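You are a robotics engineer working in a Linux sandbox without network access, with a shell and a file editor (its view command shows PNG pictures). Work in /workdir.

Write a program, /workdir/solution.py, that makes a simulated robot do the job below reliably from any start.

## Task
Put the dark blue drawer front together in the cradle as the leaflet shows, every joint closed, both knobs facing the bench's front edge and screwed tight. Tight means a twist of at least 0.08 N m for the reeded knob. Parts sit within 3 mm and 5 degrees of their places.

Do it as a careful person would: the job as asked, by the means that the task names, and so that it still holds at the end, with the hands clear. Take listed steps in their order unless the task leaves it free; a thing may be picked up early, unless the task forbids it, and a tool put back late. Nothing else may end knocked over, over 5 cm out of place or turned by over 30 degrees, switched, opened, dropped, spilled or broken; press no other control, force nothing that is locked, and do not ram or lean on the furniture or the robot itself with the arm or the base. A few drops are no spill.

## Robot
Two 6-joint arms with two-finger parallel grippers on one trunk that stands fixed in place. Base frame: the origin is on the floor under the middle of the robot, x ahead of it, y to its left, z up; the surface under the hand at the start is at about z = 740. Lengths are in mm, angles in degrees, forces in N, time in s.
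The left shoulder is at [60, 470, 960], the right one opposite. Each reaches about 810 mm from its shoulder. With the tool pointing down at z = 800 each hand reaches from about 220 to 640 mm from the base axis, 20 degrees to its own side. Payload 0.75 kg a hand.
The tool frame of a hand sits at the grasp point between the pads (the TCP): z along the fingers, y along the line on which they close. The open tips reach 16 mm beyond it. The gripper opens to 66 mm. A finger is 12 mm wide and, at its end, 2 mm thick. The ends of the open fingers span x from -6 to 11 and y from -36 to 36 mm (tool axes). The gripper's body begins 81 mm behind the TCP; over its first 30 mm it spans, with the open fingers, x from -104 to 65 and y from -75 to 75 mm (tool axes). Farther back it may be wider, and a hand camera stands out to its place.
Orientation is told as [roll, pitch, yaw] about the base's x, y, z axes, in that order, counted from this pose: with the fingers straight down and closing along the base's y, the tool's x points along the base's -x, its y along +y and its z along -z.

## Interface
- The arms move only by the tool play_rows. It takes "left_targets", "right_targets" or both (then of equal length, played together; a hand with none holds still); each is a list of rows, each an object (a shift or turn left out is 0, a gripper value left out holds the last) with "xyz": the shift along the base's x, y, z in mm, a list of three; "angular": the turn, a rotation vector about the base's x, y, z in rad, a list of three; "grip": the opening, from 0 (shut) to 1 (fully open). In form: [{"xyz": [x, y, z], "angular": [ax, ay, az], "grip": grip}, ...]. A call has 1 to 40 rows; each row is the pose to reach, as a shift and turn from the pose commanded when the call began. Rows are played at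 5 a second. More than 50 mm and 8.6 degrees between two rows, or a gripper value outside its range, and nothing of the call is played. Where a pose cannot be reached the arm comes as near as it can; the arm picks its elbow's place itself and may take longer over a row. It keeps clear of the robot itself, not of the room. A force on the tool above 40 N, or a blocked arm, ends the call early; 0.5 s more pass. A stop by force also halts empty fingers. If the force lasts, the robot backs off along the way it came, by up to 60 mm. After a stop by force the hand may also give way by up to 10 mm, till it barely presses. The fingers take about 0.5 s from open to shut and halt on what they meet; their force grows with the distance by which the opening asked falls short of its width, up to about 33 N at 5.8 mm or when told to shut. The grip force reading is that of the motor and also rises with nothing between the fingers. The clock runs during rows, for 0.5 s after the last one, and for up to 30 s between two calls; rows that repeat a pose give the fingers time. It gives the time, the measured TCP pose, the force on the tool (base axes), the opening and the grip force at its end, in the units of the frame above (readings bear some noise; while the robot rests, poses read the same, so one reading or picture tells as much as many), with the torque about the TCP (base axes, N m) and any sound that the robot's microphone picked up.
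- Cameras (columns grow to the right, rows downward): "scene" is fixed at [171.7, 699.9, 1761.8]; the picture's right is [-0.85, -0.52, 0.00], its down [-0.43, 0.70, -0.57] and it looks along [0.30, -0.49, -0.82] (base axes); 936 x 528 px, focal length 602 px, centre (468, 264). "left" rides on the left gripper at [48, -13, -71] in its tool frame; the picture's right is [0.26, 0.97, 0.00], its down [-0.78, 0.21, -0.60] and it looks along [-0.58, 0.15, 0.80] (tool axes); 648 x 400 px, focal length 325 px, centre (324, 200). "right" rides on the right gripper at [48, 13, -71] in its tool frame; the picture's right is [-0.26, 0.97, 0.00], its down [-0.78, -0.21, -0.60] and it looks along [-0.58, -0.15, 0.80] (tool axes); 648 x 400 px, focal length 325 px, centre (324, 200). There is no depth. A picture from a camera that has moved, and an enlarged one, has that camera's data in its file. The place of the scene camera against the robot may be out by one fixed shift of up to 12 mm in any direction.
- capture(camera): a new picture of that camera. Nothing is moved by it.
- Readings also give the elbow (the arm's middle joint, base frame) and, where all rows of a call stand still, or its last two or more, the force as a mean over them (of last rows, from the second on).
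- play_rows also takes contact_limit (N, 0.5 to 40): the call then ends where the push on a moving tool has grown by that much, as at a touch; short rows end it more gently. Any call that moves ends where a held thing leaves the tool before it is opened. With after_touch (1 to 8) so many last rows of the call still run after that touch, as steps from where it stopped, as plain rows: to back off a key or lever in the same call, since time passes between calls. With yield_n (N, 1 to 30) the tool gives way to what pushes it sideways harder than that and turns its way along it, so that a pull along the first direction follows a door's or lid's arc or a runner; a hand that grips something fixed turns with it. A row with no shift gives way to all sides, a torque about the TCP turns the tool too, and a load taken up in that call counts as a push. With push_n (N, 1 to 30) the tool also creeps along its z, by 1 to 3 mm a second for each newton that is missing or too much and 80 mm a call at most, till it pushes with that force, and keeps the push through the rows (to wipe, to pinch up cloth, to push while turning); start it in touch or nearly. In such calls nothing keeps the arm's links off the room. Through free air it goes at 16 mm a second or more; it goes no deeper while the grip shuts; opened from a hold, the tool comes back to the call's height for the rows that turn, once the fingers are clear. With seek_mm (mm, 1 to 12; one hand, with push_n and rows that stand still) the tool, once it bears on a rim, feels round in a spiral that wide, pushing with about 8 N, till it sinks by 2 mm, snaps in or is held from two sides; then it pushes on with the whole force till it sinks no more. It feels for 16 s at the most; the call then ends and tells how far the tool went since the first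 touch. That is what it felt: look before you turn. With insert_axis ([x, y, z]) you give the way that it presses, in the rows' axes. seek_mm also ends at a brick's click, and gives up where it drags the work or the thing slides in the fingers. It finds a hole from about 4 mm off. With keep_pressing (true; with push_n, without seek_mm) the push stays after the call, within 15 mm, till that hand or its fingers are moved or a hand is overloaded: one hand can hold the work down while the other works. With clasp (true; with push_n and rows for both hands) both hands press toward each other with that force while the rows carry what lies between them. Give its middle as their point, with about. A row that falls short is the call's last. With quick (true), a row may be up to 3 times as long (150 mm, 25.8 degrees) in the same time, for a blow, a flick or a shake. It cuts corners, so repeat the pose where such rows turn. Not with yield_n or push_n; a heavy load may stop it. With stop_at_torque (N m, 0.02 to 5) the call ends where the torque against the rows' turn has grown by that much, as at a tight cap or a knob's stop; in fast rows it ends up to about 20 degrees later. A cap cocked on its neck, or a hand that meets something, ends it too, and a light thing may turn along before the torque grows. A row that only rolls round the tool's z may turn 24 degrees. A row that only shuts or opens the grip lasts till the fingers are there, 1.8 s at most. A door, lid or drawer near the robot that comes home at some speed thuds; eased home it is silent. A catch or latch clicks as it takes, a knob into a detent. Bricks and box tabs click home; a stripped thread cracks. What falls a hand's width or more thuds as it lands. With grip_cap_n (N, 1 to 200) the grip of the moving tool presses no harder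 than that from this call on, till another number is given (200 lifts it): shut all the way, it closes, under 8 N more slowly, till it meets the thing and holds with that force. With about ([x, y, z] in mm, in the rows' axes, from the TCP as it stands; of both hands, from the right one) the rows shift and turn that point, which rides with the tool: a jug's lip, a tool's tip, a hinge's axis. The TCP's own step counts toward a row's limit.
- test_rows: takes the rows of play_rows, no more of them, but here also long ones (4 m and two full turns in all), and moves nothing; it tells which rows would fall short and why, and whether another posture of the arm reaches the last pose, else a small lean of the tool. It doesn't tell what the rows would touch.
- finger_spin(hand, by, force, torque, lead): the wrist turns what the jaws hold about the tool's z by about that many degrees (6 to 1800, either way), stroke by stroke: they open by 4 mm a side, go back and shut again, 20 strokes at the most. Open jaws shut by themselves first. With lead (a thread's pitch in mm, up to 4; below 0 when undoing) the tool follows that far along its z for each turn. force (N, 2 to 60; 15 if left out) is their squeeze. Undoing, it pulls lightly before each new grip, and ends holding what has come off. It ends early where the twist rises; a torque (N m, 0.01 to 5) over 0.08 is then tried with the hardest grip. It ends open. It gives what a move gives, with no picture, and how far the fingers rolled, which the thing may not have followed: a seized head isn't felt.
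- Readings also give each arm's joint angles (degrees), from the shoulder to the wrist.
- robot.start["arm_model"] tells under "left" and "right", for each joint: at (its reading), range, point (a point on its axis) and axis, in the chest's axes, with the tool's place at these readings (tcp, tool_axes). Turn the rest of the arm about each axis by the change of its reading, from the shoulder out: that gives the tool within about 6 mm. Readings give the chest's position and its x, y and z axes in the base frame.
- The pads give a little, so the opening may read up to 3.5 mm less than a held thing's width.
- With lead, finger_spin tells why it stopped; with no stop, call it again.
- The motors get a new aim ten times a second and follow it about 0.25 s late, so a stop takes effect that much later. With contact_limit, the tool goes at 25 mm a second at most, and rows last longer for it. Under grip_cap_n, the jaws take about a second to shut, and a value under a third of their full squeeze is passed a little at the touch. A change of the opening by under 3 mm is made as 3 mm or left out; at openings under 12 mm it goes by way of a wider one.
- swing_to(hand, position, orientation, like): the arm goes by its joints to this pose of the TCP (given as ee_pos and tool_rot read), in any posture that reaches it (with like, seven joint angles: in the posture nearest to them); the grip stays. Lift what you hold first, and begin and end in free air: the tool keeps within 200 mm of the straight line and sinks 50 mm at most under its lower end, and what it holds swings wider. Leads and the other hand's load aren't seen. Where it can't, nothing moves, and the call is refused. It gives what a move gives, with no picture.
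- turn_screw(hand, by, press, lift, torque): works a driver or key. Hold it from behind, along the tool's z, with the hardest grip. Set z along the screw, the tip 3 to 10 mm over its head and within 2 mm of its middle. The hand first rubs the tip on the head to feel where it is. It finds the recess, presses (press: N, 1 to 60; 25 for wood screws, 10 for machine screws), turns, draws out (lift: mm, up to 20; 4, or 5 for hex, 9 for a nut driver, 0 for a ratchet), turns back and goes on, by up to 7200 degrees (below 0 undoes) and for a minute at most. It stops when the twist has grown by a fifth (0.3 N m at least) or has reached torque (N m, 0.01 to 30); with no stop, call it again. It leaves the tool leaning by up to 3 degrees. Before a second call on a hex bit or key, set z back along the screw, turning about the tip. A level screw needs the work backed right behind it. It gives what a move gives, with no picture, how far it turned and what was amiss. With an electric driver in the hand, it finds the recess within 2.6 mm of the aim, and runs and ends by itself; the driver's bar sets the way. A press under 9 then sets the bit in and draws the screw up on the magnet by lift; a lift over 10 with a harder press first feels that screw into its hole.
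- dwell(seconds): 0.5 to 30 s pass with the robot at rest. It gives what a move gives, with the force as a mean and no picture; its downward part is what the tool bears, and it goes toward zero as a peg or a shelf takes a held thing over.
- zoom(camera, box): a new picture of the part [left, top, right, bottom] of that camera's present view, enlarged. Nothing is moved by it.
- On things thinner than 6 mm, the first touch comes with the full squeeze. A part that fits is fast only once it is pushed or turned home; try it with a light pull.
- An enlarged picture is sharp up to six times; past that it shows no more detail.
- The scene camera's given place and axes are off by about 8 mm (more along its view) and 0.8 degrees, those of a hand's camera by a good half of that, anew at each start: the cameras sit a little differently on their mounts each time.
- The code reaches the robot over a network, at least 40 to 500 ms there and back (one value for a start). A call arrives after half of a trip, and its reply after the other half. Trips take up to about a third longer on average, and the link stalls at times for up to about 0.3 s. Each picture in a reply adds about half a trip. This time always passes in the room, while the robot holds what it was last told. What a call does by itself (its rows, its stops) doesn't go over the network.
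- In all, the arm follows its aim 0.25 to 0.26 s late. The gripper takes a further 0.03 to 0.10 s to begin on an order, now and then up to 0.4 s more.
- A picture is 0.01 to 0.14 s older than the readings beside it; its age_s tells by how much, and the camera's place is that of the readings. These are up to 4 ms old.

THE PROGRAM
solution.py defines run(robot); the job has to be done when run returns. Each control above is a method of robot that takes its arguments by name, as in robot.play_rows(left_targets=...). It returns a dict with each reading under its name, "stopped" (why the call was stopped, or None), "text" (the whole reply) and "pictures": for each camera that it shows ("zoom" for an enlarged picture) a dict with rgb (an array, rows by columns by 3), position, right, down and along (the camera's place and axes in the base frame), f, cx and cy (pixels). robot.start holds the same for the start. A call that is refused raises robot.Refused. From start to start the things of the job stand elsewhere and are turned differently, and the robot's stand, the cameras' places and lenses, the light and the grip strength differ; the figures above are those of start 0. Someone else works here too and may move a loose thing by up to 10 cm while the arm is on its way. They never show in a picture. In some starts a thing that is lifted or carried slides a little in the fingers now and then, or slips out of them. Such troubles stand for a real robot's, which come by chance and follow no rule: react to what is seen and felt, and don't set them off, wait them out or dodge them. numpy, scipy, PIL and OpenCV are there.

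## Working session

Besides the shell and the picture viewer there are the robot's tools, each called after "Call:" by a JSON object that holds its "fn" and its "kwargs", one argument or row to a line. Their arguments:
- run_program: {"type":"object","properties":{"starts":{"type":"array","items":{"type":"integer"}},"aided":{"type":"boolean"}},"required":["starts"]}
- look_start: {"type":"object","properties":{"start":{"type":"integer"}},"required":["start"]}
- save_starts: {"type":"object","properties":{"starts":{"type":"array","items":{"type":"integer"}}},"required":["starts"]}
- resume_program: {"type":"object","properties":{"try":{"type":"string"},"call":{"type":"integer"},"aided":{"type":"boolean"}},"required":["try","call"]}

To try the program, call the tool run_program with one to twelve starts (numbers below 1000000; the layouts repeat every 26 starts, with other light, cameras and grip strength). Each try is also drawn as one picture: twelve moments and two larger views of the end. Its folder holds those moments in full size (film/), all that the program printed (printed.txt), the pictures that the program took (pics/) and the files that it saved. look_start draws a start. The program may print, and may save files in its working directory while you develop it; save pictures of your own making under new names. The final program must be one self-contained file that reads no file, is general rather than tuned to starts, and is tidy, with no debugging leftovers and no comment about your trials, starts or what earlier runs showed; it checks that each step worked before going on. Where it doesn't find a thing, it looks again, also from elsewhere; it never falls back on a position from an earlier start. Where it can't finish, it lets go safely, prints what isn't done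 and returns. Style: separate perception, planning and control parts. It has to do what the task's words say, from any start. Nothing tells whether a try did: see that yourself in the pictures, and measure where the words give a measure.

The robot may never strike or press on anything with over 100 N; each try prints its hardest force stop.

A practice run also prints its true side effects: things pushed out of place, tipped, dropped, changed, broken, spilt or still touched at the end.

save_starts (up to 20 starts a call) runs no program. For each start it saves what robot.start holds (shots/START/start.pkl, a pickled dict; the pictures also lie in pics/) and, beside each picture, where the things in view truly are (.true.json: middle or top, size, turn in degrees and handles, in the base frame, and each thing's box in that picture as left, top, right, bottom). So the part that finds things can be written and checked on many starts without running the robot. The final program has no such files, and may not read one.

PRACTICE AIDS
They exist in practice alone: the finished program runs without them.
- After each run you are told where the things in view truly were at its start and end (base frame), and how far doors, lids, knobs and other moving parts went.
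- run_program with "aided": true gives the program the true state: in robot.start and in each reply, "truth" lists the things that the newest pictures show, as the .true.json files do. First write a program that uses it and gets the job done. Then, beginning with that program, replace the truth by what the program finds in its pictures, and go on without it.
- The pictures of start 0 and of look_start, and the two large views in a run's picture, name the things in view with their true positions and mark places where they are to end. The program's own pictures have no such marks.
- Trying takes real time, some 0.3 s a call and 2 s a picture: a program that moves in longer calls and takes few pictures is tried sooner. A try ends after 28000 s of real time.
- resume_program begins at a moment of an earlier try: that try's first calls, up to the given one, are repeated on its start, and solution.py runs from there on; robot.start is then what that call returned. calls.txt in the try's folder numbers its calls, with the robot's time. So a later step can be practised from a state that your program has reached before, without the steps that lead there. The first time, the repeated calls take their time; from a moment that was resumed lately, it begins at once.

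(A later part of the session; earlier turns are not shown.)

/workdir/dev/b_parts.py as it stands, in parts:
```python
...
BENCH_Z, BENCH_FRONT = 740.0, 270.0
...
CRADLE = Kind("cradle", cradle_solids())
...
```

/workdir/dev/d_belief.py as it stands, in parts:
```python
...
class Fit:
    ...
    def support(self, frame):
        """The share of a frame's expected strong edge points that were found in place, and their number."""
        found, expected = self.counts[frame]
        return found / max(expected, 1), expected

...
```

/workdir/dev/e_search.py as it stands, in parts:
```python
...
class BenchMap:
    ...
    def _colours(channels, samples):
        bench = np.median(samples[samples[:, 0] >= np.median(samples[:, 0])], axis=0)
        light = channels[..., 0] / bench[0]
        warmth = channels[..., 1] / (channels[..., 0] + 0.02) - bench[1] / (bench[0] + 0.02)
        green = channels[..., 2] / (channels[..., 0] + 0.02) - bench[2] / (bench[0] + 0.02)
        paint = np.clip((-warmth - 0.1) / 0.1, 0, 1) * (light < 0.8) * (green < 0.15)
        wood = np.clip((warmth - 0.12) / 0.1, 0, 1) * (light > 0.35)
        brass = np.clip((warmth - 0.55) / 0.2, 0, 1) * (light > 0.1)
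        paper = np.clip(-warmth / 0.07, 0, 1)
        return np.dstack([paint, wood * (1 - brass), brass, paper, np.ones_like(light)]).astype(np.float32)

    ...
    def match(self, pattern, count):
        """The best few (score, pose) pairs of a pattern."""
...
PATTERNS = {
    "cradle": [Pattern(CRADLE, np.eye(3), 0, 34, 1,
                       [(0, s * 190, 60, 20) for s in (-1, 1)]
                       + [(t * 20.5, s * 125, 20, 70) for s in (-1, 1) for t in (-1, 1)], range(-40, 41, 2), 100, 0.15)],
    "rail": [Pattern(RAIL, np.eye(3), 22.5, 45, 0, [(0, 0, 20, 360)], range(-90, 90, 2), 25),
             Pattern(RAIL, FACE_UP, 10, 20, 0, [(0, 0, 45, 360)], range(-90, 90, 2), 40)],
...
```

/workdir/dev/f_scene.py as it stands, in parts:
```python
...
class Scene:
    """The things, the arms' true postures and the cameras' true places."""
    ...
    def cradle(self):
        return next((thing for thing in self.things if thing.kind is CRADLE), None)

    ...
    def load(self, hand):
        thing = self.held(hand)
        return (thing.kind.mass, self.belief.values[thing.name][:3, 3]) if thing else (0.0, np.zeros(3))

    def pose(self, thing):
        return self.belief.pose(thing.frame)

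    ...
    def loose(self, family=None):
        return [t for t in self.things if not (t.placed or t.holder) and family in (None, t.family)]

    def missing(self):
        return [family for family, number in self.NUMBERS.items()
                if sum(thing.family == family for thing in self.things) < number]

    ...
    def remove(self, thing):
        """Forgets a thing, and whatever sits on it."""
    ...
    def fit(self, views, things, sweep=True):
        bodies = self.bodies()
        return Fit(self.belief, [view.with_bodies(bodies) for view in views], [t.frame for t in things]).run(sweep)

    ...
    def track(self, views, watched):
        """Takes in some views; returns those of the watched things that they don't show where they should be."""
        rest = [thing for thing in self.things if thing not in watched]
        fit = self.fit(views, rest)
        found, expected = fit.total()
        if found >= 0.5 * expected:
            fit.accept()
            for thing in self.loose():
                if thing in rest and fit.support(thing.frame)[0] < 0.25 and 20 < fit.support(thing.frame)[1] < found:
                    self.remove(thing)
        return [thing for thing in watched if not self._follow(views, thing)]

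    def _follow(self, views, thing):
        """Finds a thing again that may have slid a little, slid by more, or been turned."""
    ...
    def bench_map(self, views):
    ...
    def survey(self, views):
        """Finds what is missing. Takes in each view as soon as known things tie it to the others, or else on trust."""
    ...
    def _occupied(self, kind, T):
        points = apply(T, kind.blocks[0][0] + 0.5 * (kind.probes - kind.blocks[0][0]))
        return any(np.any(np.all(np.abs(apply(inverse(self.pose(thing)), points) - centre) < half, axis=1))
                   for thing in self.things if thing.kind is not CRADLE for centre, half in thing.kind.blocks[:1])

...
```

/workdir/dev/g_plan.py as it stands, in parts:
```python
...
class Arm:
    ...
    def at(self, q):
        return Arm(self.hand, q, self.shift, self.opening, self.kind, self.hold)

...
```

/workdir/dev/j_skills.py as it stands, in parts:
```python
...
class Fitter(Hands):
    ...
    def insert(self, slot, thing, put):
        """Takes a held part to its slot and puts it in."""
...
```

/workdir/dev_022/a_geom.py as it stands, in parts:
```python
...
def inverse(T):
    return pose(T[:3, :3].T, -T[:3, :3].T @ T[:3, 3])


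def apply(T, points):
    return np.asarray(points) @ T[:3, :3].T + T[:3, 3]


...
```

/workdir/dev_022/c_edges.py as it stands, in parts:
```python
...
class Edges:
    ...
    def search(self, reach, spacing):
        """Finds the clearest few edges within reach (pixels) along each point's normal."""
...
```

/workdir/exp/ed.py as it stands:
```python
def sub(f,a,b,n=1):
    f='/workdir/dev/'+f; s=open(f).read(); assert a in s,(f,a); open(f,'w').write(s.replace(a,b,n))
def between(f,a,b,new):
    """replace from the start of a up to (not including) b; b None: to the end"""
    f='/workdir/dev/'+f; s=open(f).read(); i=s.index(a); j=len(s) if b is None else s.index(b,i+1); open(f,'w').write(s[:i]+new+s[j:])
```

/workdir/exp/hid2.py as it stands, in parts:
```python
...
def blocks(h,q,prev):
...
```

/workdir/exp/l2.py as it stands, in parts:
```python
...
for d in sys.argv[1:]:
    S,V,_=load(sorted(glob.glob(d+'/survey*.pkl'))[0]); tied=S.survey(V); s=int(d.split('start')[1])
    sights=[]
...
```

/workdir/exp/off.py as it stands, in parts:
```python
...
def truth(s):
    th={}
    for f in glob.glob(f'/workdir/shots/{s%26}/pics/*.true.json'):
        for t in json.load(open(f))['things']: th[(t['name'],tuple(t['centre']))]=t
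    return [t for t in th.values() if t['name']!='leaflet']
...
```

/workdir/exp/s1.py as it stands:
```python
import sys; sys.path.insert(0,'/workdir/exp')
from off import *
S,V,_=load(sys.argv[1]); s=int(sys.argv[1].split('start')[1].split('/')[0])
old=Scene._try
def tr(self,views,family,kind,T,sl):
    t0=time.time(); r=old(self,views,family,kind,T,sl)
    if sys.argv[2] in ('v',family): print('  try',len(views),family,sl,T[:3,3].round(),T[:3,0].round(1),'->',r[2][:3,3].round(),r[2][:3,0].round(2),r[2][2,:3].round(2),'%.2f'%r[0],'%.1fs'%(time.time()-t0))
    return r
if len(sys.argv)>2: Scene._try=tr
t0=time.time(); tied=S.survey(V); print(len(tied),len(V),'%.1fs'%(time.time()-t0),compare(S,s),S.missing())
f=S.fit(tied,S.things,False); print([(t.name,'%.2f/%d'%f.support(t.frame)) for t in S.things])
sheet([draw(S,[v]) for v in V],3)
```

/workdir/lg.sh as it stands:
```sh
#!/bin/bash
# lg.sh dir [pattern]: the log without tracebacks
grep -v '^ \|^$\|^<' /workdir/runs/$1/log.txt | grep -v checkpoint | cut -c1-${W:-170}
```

```bash
cd /workdir && python3 - <<'EOF'
import sys; sys.path.insert(0,'/workdir/exp')
from ed import *
between('f_scene.py','    def _occupied(self, kind, T):','    def _lay_flat','''    def _occupied(self, kind, T):
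        """Whether a part at this pose would have its core in another one, or reach well into the cradle."""
        def inside(points, thing, blocks, depth):
            points = apply(inverse(self.pose(thing)) @ T, points)
            return any((np.abs(points - centre) < half - depth).all(1).any() for centre, half in blocks)

        core = (kind.probes + kind.blocks[0][0]) / 2
        return any(inside(kind.probes, thing, CRADLE.blocks, 5) if thing.kind is CRADLE
                   else inside(core, thing, thing.kind.blocks[:1], 0) for thing in self.things)

''')
EOF
cat > exp/reg2.py <<'EOF'
"""first surveys of all runs: errors against the truth"""
import sys; sys.path.insert(0,'/workdir/exp')
from off import *
for d in sys.argv[1:]:
    fs=sorted(glob.glob(d+'/survey*.pkl'))
    if not fs: continue
    s=int(d.split('start')[1].split('/')[0])
    try: S,V,_=load(fs[0])
    except Exception as e: print(d,'cannot load',repr(e)[:60]); continue
    t0=time.time(); tied=S.survey(V); tr=truth(s); E=[]
    for t in S.things:
        T=S.pose(t); c=apply(T,(t.kind.probes.min(0)+t.kind.probes.max(0))/2)
        if t.family!='cradle': E.append(c-min(tr,key=lambda x:np.linalg.norm(x['centre']-c))['centre'])
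    E=np.array(E); m=np.median(E,0); f=S.fit(tied,S.things,False)
    print(d,len(tied),'%.1fs'%(time.time()-t0),S.missing(),'shift',m.round(),'worst %.1f'%np.linalg.norm(E-m,axis=1).max(),' '.join('%s%.2f'%(t.family[0],f.support(t.frame)[0]) for t in S.things),flush=True)
EOF
(python3 exp/reg2.py runs/022_start* runs/019_start* > /tmp/r1.txt 2>&1 &) ; python3 exp/reg2.py runs/020_start* runs/018_start* > /tmp/r2.txt 2>&1; sleep 5; cat /tmp/r1.txt /tmp/r2.txt; python3 exp/s1.py runs/022_start23/survey0285.pkl
```

```text
runs/022_start14 8 8.9s [] shift [ 4. -2.  0.] worst 2.1 r1.00 u0.99 u0.91 u0.94 k0.90 r1.00 p0.98 c0.95 k0.76 p1.00
runs/022_start15 8 12.1s [] shift [ 0. -2.  0.] worst 2.2 r0.99 p1.00 p1.00 c0.95 k0.89 k0.96 r1.00 u1.00 u0.87 u0.88
runs/022_start16 8 8.2s [] shift [ 3. -1. -0.] worst 2.7 r1.00 r1.00 u1.00 u0.88 u0.92 c0.91 p1.00 p0.99 k0.98 k0.85
runs/022_start17 8 11.6s [] shift [-2.  4.  0.] worst 4.1 p1.00 p0.99 c0.90 k0.87 k0.90 r1.00 r1.00 u0.82 u0.87 u0.95
runs/022_start18 8 16.1s ['knob'] shift [2. 2. 0.] worst 1.7 p0.99 p1.00 u1.00 u0.89 c0.92 k0.93 r1.00 r1.00 u0.90
runs/022_start19 8 10.4s [] shift [-2.  0.  0.] worst 4.1 r1.00 p0.99 u0.93 c0.92 r1.00 p0.97 u1.00 u0.87 k0.81 k0.75
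runs/022_start20 8 12.5s [] shift [ 6.  4. -0.] worst 3.8 r1.00 r1.00 p0.99 p1.00 c0.94 k0.85 u0.96 u0.83 u0.89 k0.78
runs/022_start21 8 7.8s [] shift [ 4. -0.  0.] worst 1.8 r1.00 p0.99 u0.99 u0.91 u0.90 c0.96 k0.91 r1.00 p1.00 k0.92
runs/022_start22 8 10.4s [] shift [-2.  5. -0.] worst 3.4 r1.00 r0.99 u0.90 u0.99 u0.88 k0.93 p1.00 p0.97 c0.96 k0.77
runs/022_start23 8 9.1s [] shift [-4. -2. -0.] worst 6.0 r1.00 r1.00 p1.00 u0.86 u0.98 u0.89 c0.93 k1.00 k0.84 p0.99
runs/022_start24 8 11.1s [] shift [0. 3. 0.] worst 3.4 k0.84 r1.00 r0.99 p1.00 p0.95 c0.94 u0.97 u0.90 u0.88 k0.80
runs/022_start25 8 11.3s [] shift [ 3. -1.  0.] worst 5.0 p1.00 p1.00 u0.91 k0.91 r0.93 r1.00 u0.94 u0.87 c0.92 k0.84
runs/019_start10 8 10.4s [] shift [-0.  1. -0.] worst 7.0 r1.00 r0.98 u0.89 u0.88 u0.92 c0.90 k0.83 p1.00 k0.96 p0.98
runs/019_start13 8 11.6s [] shift [-2.  3. -0.] worst 2.4 p1.00 u1.00 u0.89 u0.96 k0.92 r1.00 c0.95 r1.00 p0.97 k0.77
runs/019_start9 8 10.2s [] shift [ 5. -4.  0.] worst 3.8 r1.00 r0.98 u0.88 u0.89 u1.00 c0.93 k0.98 p1.00 p0.99 k0.92
runs/020_start0 8 8.6s [] shift [-0.  2. -0.] worst 1.9 r1.00 r1.00 p1.00 p1.00 c0.95 k0.82 u1.00 u0.90 u0.91 k0.88
runs/020_start1 8 8.0s [] shift [2. 0. 0.] worst 2.6 r1.00 r1.00 p1.00 u0.89 u0.96 u0.95 c0.94 k0.90 p1.00 k0.82
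runs/020_start11 8 8.0s [] shift [-0.  5.  0.] worst 6.7 r1.00 p0.99 u0.94 u0.91 c0.93 k0.86 k0.90 r1.00 p1.00 u0.94
runs/020_start12 8 9.2s [] shift [ 5. -1.  0.] worst 3.7 r1.00 p1.00 k0.88 r1.00 p1.00 u0.99 u0.94 u0.87 c0.95 k0.85
runs/020_start17 8 23.4s [] shift [-0.  6.  0.] worst 4.3 p1.00 p0.99 u0.87 c0.93 k0.88 k0.84 r1.00 r1.00 u0.94 u0.82
runs/020_start2 8 8.5s [] shift [ 4.  2. -0.] worst 2.8 r1.00 r0.99 p0.96 u0.97 c0.94 p1.00 u0.97 u0.85 k0.80 k0.81
runs/020_start3 8 9.4s [] shift [-0. -1.  0.] worst 3.1 p1.00 p0.98 u0.92 r1.00 r1.00 u0.99 u0.93 c0.97 k0.96 k0.90
runs/020_start4 8 6.4s [] shift [-2. -2. -0.] worst 4.1 r1.00 r1.00 u0.94 c0.98 k0.95 p0.96 p1.00 u0.97 u0.91 k0.95
runs/020_start5 8 8.9s [] shift [ 3. -0. -0.] worst 3.6 p0.98 u1.00 u0.94 k0.95 k0.94 r1.00 r1.00 p1.00 u0.86 c0.93
runs/020_start6 8 8.4s [] shift [10. -4.  0.] worst 2.7 r1.00 r1.00 p1.00 u0.91 c0.88 k0.86 p1.00 u0.99 u0.92 k0.77
runs/020_start7 8 9.9s [] shift [-3. -0. -0.] worst 3.9 p1.00 u0.88 k0.88 k0.81 r1.00 r1.00 p0.96 u0.98 u0.92 c0.90
runs/020_start8 8 10.0s [] shift [-2.  4. -0.] worst 2.2 p1.00 u0.86 u0.94 k0.97 r1.00 r1.00 p1.00 u0.98 c0.94 k0.78
runs/018_start0 8 9.5s [] shift [-2.  1. -0.] worst 1.9 r1.00 r1.00 p1.00 p1.00 c0.95 k0.89 u1.00 u0.90 u0.89 k0.86
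runs/018_start1 8 6.7s [] shift [3. 0. 0.] worst 2.7 r1.00 r1.00 p1.00 u0.92 u0.96 u0.95 c0.94 k0.97 p1.00 k0.79
runs/018_start10 8 9.5s [] shift [-1.  3. -1.] worst 7.5 r1.00 r0.98 u0.88 u0.94 u0.94 c0.91 p1.00 p0.98 k0.92 k0.86
runs/018_start12 8 9.5s [] shift [ 5. -1.  0.] worst 3.6 r1.00 p0.99 k0.91 r1.00 p1.00 u0.97 u0.94 u0.87 c0.95 k0.86
runs/018_start13 8 12.7s [] shift [-2.  2. -0.] worst 2.5 p1.00 u1.00 u0.89 u0.96 k0.92 r1.00 r1.00 p1.00 c0.96 k0.87
runs/018_start17 8 11.9s [] shift [0. 3. 0.] worst 3.5 p1.00 p0.99 c0.93 k0.86 k0.89 r1.00 r1.00 u0.88 u0.83 u0.94
runs/018_start2 8 8.2s [] shift [ 3.  1. -0.] worst 2.1 r1.00 r1.00 p1.00 u1.00 c0.96 u1.00 u0.87 k0.82 p1.00 k0.91
runs/018_start20 8 10.2s [] shift [ 4.  7. -0.] worst 6.0 r1.00 r1.00 p0.99 p1.00 c0.94 k0.88 k0.80 u0.96 u0.81 u0.89
runs/018_start23 8 8.4s [] shift [-4. -2.  0.] worst 6.1 r1.00 r1.00 p1.00 u0.86 u0.98 u0.87 c0.92 k0.97 k0.84 p0.98
runs/018_start4 8 15.4s [] shift [-4. -6. -0.] worst 6.0 r1.00 r1.00 u0.94 c0.99 k0.97 p0.88 u0.97 u0.90 p1.00 k0.90
runs/018_start6 8 8.7s [] shift [10. -3.  0.] worst 3.8 r1.00 r1.00 p1.00 u0.89 c0.89 k0.85 p0.99 u0.99 u0.89 k0.85
runs/018_start9 8 9.5s [] shift [ 5. -4.  0.] worst 2.8 r1.00 r0.98 u0.89 u0.89 u1.00 c0.90 k0.95 p1.00 p0.99 k0.85
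8 8 3.9s ra/pa[-54  26  15] pa/kn[ -45 -137   -8] up/mu[  51 -131   98] up/pa[-55  25  88] up/pa[ -54 -132   88] cradle [480.5 -12.2] -0.2 pa/pa[ 7 -3 -2] kn/kn[ 8  1 -1] ra/ra[12 -4  5] kn/kn[ 8 -4  0] []
[('rail 7', '1.00/39'), ('panel 12', '1.00/146'), ('upright 16', '0.92/51'), ('upright 23', '0.89/27'), ('upright 30', '0.95/20'), ('cradle 34', '0.83/126'), ('panel 123', '1.00/132'), ('knob 283', '0.87/38'), ('rail 296', '0.94/140'), ('knob 300', '0.82/40')]
```

```bash
cd /workdir && python3 - <<'EOF'
import sys; sys.path.insert(0,'/workdir/exp')
from ed import *
sub('f_scene.py','''            for thing in self.loose():
                if thing in rest and fit.support(thing.frame)[0] < 0.25 and 20 < fit.support(thing.frame)[1] < found:
                    self.remove(thing)
''','''            for thing in [thing for thing in self.loose() if thing in rest]:
                share, count = fit.support(thing.frame)
                if share < 0.25 and 20 < count < found and not self._follow(views, thing):
                    self.remove(thing)
''')
EOF
grep -h "GONE" runs/02[02]_*/log.txt | wc -l; grep "GONE" runs/02[02]_*/log.txt | cut -c1-170
cat > exp/g1.py <<'EOF'
import sys; sys.path.insert(0,'/workdir/exp')
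from off import *
import re
for d in sys.argv[1:]:
    for l in open(d+'/log.txt'):
        if 'GONE' in l:
            n=int(l[1:].split()[0]); S,V,W=load(f'{d}/look{n:04d}.pkl'); before={t:S.pose(t) for t in S.things}
            S.track(V,W); names=eval(re.search(r'GONE (\[.*?\])',l).group(1))
            print(d,n,names,'-> gone',[t.name for t in before if t not in S.things],[(S.pose(t)-before[t])[:3,3].round(1) for t in S.things if t.name in names])
EOF
python3 exp/g1.py runs/02[02]_start*; python3 exp/s1.py runs/022_start18/survey0011.pkl knob | tail -14 | cut -c1-250
```

```text
9
runs/020_start12/log.txt:[366 499]     look rail 9 d0.3/0.1 120/150 78/79  GONE ['knob 19'] ERR [-1.3  0.  -0.1]
runs/020_start2/log.txt:[46 102]     look panel 17 d0.6/0.2 40/79 53/61 55/60  GONE ['knob 51'] ERR [ 6.3 -1.5  0.2]
runs/020_start8/log.txt:[212 233]     look upright 22 d0.3/0.4 219/278 101/120 102/109  GONE ['panel 42'] ERR [ 1.4 -0.2  0.8]
runs/022_start18/log.txt:[28 55]     look rail 124 d0.0/0.1 78/111 73/76  GONE ['upright 29'] ERR [ 0.7 16.4 -1.3]
runs/022_start18/log.txt:[399 634]     look panel 205 d0.7/4.6 67/90 72/75  GONE ['knob 127'] ERR [-2.1 -8.1  7.7]
runs/022_start23/log.txt:[15 33]     look upright 30 d1.0/0.3 83/107 49/59 53/65  GONE ['knob 77'] ERR [-1.9 -0.3  1.3]
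runs/022_start23/log.txt:[100 149]     look rail 7 d3.0/0.5 83/151 57/62 57/62  GONE ['rail 9'] ERR [ 0.2 -2.5 -0.4]
runs/022_start23/log.txt:[185 264]     look upright 30 d2.5/1.5 69/92 28/45 35/44  GONE ['rail 266'] ERR [ 0.1 -0.   2. ]
runs/022_start23/log.txt:[241 344]     look upright 23 d0.1/0.3 79/155 99/114 100/114  GONE ['rail 281'] ERR [-1.6 -0.5 -1.1]
runs/020_start12 366 ['knob 19'] -> gone [] [array([ 0.6, -6.9,  0.6])]
runs/020_start2 46 ['knob 51'] -> gone [] [array([ 2.3, -0.5,  0.3])]
runs/020_start8 212 ['panel 42'] -> gone [] [array([-0.3,  0.3, -1.1])]
runs/022_start18 28 ['upright 29'] -> gone ['upright 29'] []
runs/022_start18 399 ['knob 127'] -> gone [] [array([  0.9, -11.6,  -1.8])]
runs/022_start23 15 ['knob 77'] -> gone [] [array([ 4. ,  9.5, -0. ])]
runs/022_start23 100 ['rail 9'] -> gone [] [array([ 1. , -5.4, -7.6])]
runs/022_start23 185 ['rail 266'] -> gone [] [array([ 7.7, -0.6, 18.8])]
runs/022_start23 241 ['rail 281'] -> gone [] [array([11.4, -2.6, -4.3])]
  try 8 knob 5 [ 488. -570.  751.] [-1.   0.  -0.2] -> [ 488. -570.  751.] [-0.97  0.   -0.22] [-0.22  0.    0.97] -0.07 0.1s
  try 8 knob 5 [ 490. -578.  751.] [-0.8 -0.5 -0.2] -> [ 484. -578.  747.] [-0.82 -0.51 -0.27] [-0.27 -0.    0.96] 0.10 0.1s
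  try 8 knob 5 [ 496. -584.  751.] [-0.5 -0.8 -0.2] -> [ 493. -585.  751.] [-0.41 -0.9  -0.15] [-0.15 -0.01  0.99] 0.27 0.1s
  try 8 knob 5 [ 504. -586.  751.] [-0.  -1.  -0.2] -> [ 506. -585.  751.] [ 0.09 -0.97 -0.22] [-0.22  0.    0.98] 0.38 0.1s
  try 8 knob 5 [ 512. -584.  751.] [ 0.5 -0.8 -0.2] -> [ 511. -583.  750.] [ 0.46 -0.86 -0.2 ] [-0.2  -0.    0.98] 0.43 0.1s
  try 8 knob 5 [ 518. -578.  751.] [ 0.8 -0.5 -0.2] -> [ 531. -570.  756.] [ 0.54 -0.76 -0.36] [-0.36 -0.05  0.93] 0.27 0.1s
  try 8 knob 0 [327. 783. 740.] [ 0.  0. -1.] -> [329. 780. 740.] [ 0. -0. -1.] [-1. -0.  0.] 0.19 0.1s
  try 8 knob 0 [ 546. -570.  740.] [ 0.  0. -1.] -> [ 549. -571.  740.] [ 0. -0. -1.] [-1. -0. -0.] 0.38 0.1s
  try 8 knob 0 [ 504. -570.  740.] [ 0.  0. -1.] -> [ 507. -572.  740.] [-0.  0. -1.] [-1.  0.  0.] 0.27 0.1s
  try 8 knob 0 [327. 783. 740.] [ 0.  0. -1.] -> [328. 779. 740.] [ 0. -0. -1.] [-1. -0.  0.] 0.22 0.1s
  try 8 knob 0 [ 546. -567.  740.] [ 0.  0. -1.] -> [ 542. -572.  740.] [ 0.  0. -1.] [-1.  0.  0.] 0.39 0.1s
  try 8 knob 0 [ 501. -567.  740.] [ 0.  0. -1.] -> [ 506. -571.  740.] [-0.  0. -1.] [-1.  0.  0.] 0.27 0.1s
8 8 14.8s pa/pa[ 2  1 -1] pa/pa[3 2 0] up/mu[3 2 0] up/st[2 3 0] cradle [475.6  91.3] -0.2 kn/kn[1 1 1] ra/ra[2 2 1] ra/ra[2 2 0] up/st[3 3 0] ['knob']
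[('panel 12', '0.99/124'), ('panel 17', '1.00/65'), ('upright 24', '1.00/115'), ('upright 31', '0.89/152'), ('cradle 40', '0.92/292'), ('knob 44', '0.93/56'), ('rail 49', '1.00/189'), ('rail 51', '1.00/201'), ('upright 57', '0.90/86')]
```

```bash
cd /workdir && python3 - <<'EOF'
import sys; sys.path.insert(0,'/workdir/exp')
from off import *
for t in truth(18): print(t['name'],t['centre'])
EOF
W=200 ./lg.sh 022_start18 | head -5
```

```text
frame rail [389.0, 127.0, 762.0]
frame rail [320.0, 105.0, 750.0]
frame stile [307.0, 418.0, 750.0]
frame muntin [391.0, 420.0, 750.0]
frame stile [491.0, 388.0, 750.0]
infill panel [460.0, -204.0, 764.0]
infill panel [615.0, 53.0, 750.0]
reeded knob [322.0, 531.0, 754.0]
reeded knob [331.0, -314.0, 754.0]
[11 12] survey tied 7 of 8 pa8[ 461 -203  757] pa11[616  55 744] mu17[392 422 750] mu24[307 421 750] mu29[390   4 763] cr33[474  92 740] kn76[ 332 -315  768] ra120[320 107 750] ra124[390 141 763] kn12
[13 25]     look rail 120 d0.5/0.4 155/181 109/109   ERR [0.9 2.1 0.1]
[15 29]     look upright 24 d0.4/0.3 93/110 64/71 69/75   ERR [-0.2  2.2  0.2]
[17 36]     look upright 17 d1.0/0.4 42/60 62/69 63/70   ERR [0.2 2.4 0.1]
[18 38] PICK rail 124 left w20 at[ 0.  4. 12.] z[ 0.  -0.3 -1. ] x[ 0.  -1.   0.3] cost 0.3 q [ 39.  26. 103.  16.  42. 118.] bottom rail
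```

View /tmp/a.png

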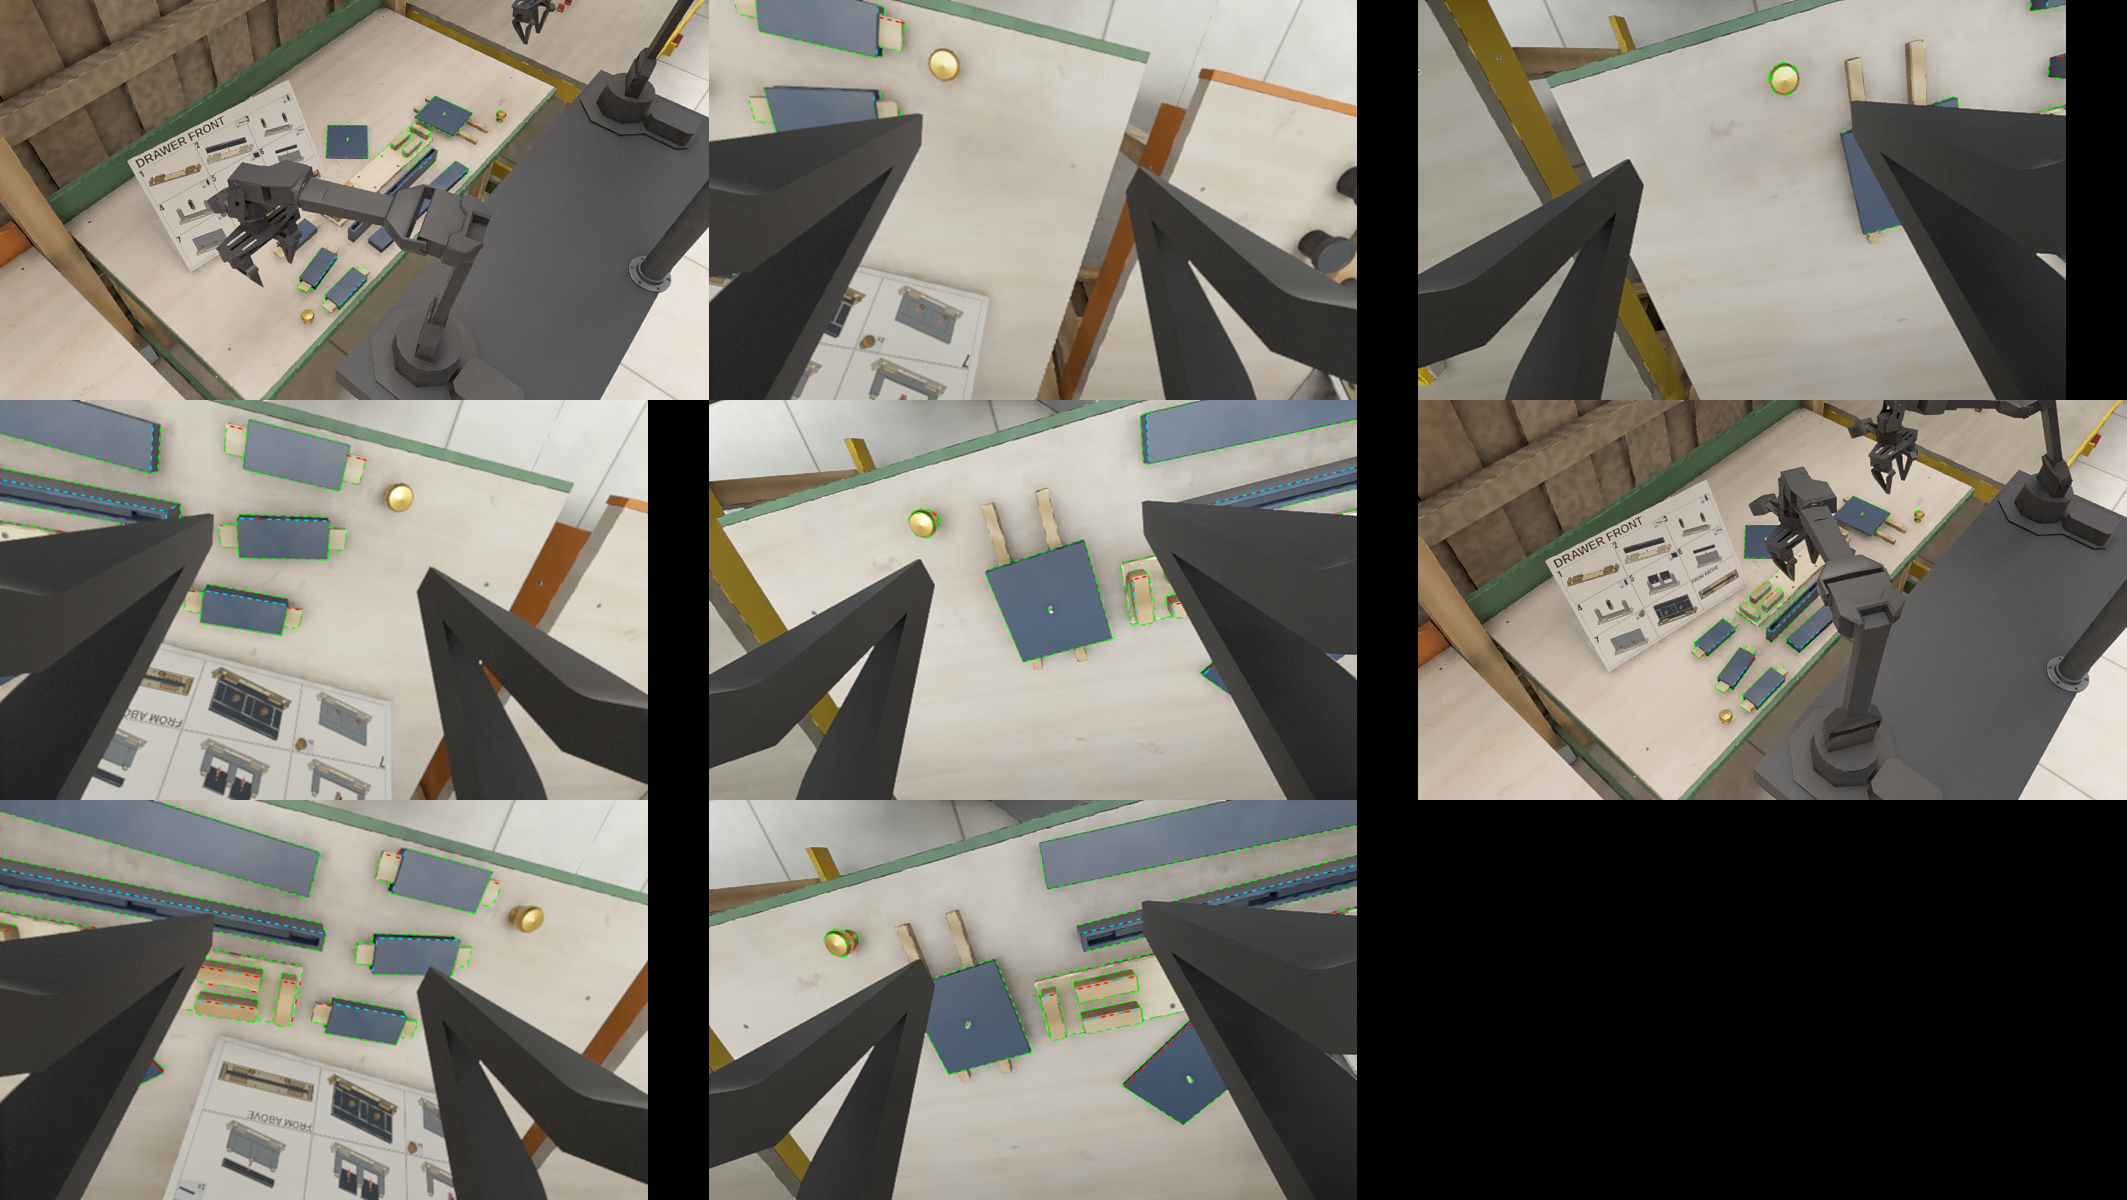

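```bash
cd /workdir && cat > exp/r2.py <<'EOF'
import sys; sys.path.insert(0,'/workdir/exp')
from off import *
for d in sys.argv[1:]:
    fs=sorted(glob.glob(d+'/survey*.pkl')); s=int(d.split('start')[1].split('/')[0])
    S,V,_=load(fs[0]); Scene._review=lambda *a:None; tied=S.survey(V)
    for t in S.loose('knob'): S.remove(t)
    b=S.bench_map(tied); tr=[t['centre'] for t in truth(s) if 'knob' in t['name']]
    print(d,' '.join('%s%.2f'%('*' if min(np.linalg.norm(T[:2,3]-c[:2]) for c in tr)<20 else '(%d,%d)'%tuple(T[:2,3]),sc) for sc,T in b.match(PATTERNS['knob'][0],8)),flush=True)
    if len(sys.argv)==2: cv2.imwrite('/tmp/a.png',cv2.resize(((b.at(BENCH_Z+20)[...,:3]+1)*127).astype(np.uint8),None,fx=3,fy=3))
EOF
python3 exp/r2.py runs/022_start* > /tmp/r1.txt & python3 exp/r2.py runs/020_start* > /tmp/r2.txt; wait; cat /tmp/r1.txt /tmp/r2.txt; python3 exp/r2.py runs/022_start18
```

```text
runs/022_start14 *0.80 *0.69 (249,69)0.56 (252,45)0.55 (327,774)0.49 (438,-588)0.43 (399,-582)0.43 (276,801)0.41
runs/022_start15 *0.67 (324,771)0.55 (249,-69)0.49 *0.48 (699,780)0.47 (546,744)0.46 (246,-93)0.44 (423,-567)0.42
runs/022_start16 *0.85 *0.52 (453,-597)0.48 (798,-606)0.47 (330,774)0.47 (477,738)0.46 (453,729)0.42 (546,750)0.40
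runs/022_start17 *0.85 *0.84 (384,-561)0.53 (357,-561)0.46 (468,-588)0.45 (252,-600)0.39 (600,-555)0.39 (747,-594)0.37
runs/022_start18 (327,783)0.50 (546,-570)0.47 (504,-570)0.46 *0.44 *0.42 (240,-135)0.38 (390,-552)0.35 (573,-576)0.35
runs/022_start19 *0.84 *0.78 (270,798)0.41 (450,-585)0.38 (816,-570)0.38 (525,756)0.37 (513,807)0.36 (399,-585)0.34
runs/022_start20 *0.82 *0.77 (327,690)0.48 (255,-441)0.46 (612,-651)0.42 (270,795)0.41 (273,723)0.41 (270,759)0.41
runs/022_start21 *0.78 *0.53 (246,249)0.43 (327,726)0.40 (393,-606)0.40 (429,-630)0.37 (252,-648)0.36 (276,759)0.35
runs/022_start22 *0.87 *0.77 (318,786)0.62 (585,789)0.43 (609,792)0.41 (513,786)0.39 (480,777)0.39 (384,768)0.39
runs/022_start23 *0.82 *0.55 (249,-387)0.49 (429,645)0.46 (264,732)0.41 (264,705)0.41 (264,759)0.41 (264,786)0.40
runs/022_start24 *0.86 *0.70 (432,726)0.50 (372,-552)0.48 (324,780)0.48 (390,762)0.43 (408,723)0.43 (501,-582)0.38
runs/022_start25 *0.82 (261,-123)0.56 *0.55 (321,801)0.45 (270,-288)0.41 (288,-492)0.40 (252,-603)0.40 (567,-573)0.39
runs/020_start0 *0.84 *0.80 (390,759)0.54 (249,-171)0.54 (324,771)0.46 (552,-576)0.43 (480,-567)0.41 (399,-549)0.40
runs/020_start1 *0.89 *0.81 (648,783)0.47 (246,78)0.47 (327,777)0.46 (402,738)0.45 (243,102)0.42 (372,-558)0.42
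runs/020_start11 *0.83 *0.54 (549,-558)0.47 (492,-555)0.45 (408,-549)0.39 (252,-570)0.33 (387,-66)0.32 (255,-594)0.32
runs/020_start12 *0.85 *0.79 (444,684)0.56 (258,-414)0.51 (492,687)0.49 (324,684)0.48 (519,687)0.48 (261,-522)0.46
runs/020_start17 *0.84 *0.84 (384,-558)0.51 (357,-558)0.44 (471,-588)0.43 (252,-597)0.38 (750,-594)0.37 (603,-555)0.36
runs/020_start2 *0.81 *0.80 (252,-255)0.59 (324,681)0.52 (705,708)0.47 (810,711)0.45 (492,-669)0.43 (273,714)0.42
runs/020_start3 *0.84 *0.74 (327,777)0.49 (366,768)0.49 (471,-576)0.41 (507,-576)0.38 (378,-552)0.35 (546,-567)0.33
runs/020_start4 *0.69 *0.58 (249,-432)0.54 (417,-717)0.52 (465,597)0.45 (327,624)0.39 (363,-705)0.37 (795,585)0.36
runs/020_start5 *0.75 *0.75 (450,783)0.55 (477,786)0.53 (324,786)0.51 (366,786)0.44 (816,-543)0.42 (570,-558)0.41
runs/020_start6 *0.80 *0.79 (252,333)0.59 (255,357)0.46 (459,792)0.45 (366,-513)0.44 (555,-525)0.41 (261,-441)0.38
runs/020_start7 *0.85 *0.81 (255,-93)0.55 (366,702)0.55 (315,750)0.48 (315,780)0.45 (813,-591)0.44 (276,-561)0.42
runs/020_start8 *0.85 *0.55 (540,-711)0.53 (267,699)0.43 (477,-702)0.43 (267,762)0.42 (267,726)0.42 (267,789)0.40
runs/022_start18 (327,783)0.50 (546,-570)0.47 (504,-570)0.46 *0.44 *0.42 (240,-135)0.38 (390,-552)0.35 (573,-576)0.35
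```

View /tmp/a.png

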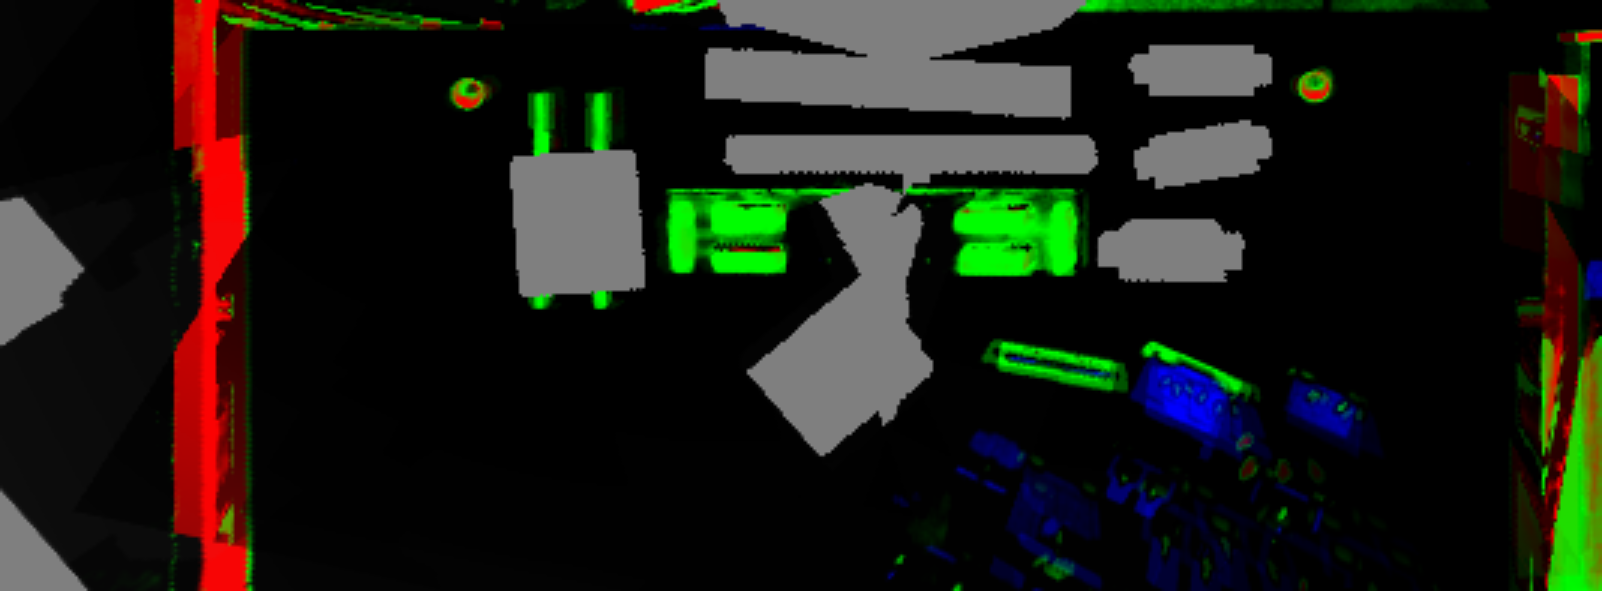

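```bash
cd /workdir && python3 - <<'EOF'
import sys; sys.path.insert(0,'/workdir/exp')
from ed import *
sub('e_search.py','''        return np.dstack([paint, wood * (1 - brass), brass, paper, np.ones_like(light)]).astype(np.float32)''',
'''        layers = paint, wood * (1 - brass), np.maximum(brass, 0.6 * wood), paper, np.ones_like(light)
        return np.dstack(layers).astype(np.float32)''')
EOF
python3 exp/r2.py runs/022_start* > /tmp/r1.txt & python3 exp/r2.py runs/020_start* > /tmp/r2.txt; wait; cat /tmp/r1.txt /tmp/r2.txt
```

```text
runs/022_start14 *0.74 *0.71 (249,69)0.54 (252,42)0.52 (276,801)0.47 (327,762)0.44 (264,-282)0.41 (399,-585)0.41
runs/022_start15 *0.75 *0.60 (249,-66)0.48 (270,801)0.48 (321,768)0.48 (540,744)0.48 (249,-93)0.47 (399,732)0.42
runs/022_start16 *0.79 *0.69 (276,801)0.46 (453,-597)0.45 (549,-570)0.41 (327,759)0.40 (798,-606)0.39 (594,-564)0.38
runs/022_start17 *0.81 *0.80 (384,-558)0.46 (462,-588)0.44 (357,-558)0.41 (600,-555)0.38 (273,804)0.37 (552,-561)0.35
runs/022_start18 *0.60 *0.59 (546,-570)0.45 (501,-567)0.45 (327,783)0.44 (276,804)0.36 (243,-132)0.36 (498,-99)0.36
runs/022_start19 *0.79 *0.75 (273,798)0.48 (495,-9)0.33 (513,804)0.33 (456,-591)0.32 (495,-102)0.32 (318,795)0.32
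runs/022_start20 *0.77 *0.75 (324,693)0.47 (258,-438)0.47 (270,723)0.46 (270,750)0.44 (618,-651)0.43 (267,795)0.42
runs/022_start21 *0.74 *0.69 (324,723)0.40 (396,-606)0.39 (273,759)0.38 (243,255)0.37 (270,783)0.37 (498,-60)0.36
runs/022_start22 *0.86 *0.75 (318,786)0.52 (480,777)0.40 (399,-549)0.38 (417,-573)0.37 (243,78)0.37 (564,-558)0.36
runs/022_start23 *0.75 *0.65 (252,-387)0.52 (267,702)0.48 (264,783)0.45 (264,741)0.45 (258,-483)0.41 (318,663)0.38
runs/022_start24 *0.81 *0.74 (270,804)0.47 (321,768)0.43 (372,-552)0.42 (552,-561)0.39 (621,-552)0.39 (501,-582)0.38
runs/022_start25 *0.77 *0.65 (261,-123)0.53 (321,801)0.48 (288,-492)0.43 (270,-288)0.42 (513,-597)0.41 (567,-570)0.39
runs/020_start0 *0.81 *0.75 (390,759)0.49 (246,-156)0.47 (324,765)0.46 (270,801)0.43 (552,-579)0.41 (450,282)0.39
runs/020_start1 *0.86 *0.77 (246,99)0.47 (402,738)0.44 (249,75)0.43 (327,780)0.43 (642,780)0.42 (375,-558)0.41
runs/020_start11 *0.78 *0.69 (549,-558)0.49 (492,-555)0.42 (408,-549)0.36 (264,-354)0.36 (531,-174)0.34 (495,288)0.34
runs/020_start12 *0.77 *0.74 (258,-414)0.53 (261,-525)0.53 (447,684)0.51 (327,684)0.49 (273,732)0.45 (273,765)0.44
runs/020_start17 *0.83 *0.79 (381,-561)0.45 (459,-591)0.44 (354,-561)0.42 (267,804)0.41 (597,-555)0.38 (492,-6)0.34
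runs/020_start2 *0.80 *0.76 (252,-255)0.57 (324,681)0.47 (708,708)0.47 (261,-435)0.46 (261,-543)0.45 (273,711)0.44
runs/020_start3 *0.76 *0.75 (327,774)0.45 (468,-573)0.41 (369,768)0.40 (504,-576)0.38 (498,-12)0.37 (276,804)0.36
runs/020_start4 *0.72 *0.69 (249,-432)0.56 (420,-720)0.51 (468,600)0.40 (273,705)0.37 (252,-525)0.36 (363,-705)0.36
runs/020_start5 *0.73 *0.72 (453,786)0.51 (324,786)0.50 (480,789)0.48 (819,-537)0.38 (498,183)0.36 (630,-564)0.35
runs/020_start6 *0.76 *0.75 (252,354)0.59 (255,330)0.50 (366,-516)0.43 (336,810)0.42 (555,-525)0.39 (261,-444)0.39
runs/020_start7 *0.80 *0.75 (318,747)0.50 (255,-90)0.49 (366,699)0.48 (318,780)0.46 (279,-561)0.44 (450,-654)0.41
runs/020_start8 *0.81 *0.68 (540,-711)0.49 (270,765)0.44 (270,729)0.44 (270,702)0.43 (270,795)0.42 (258,-387)0.41
```

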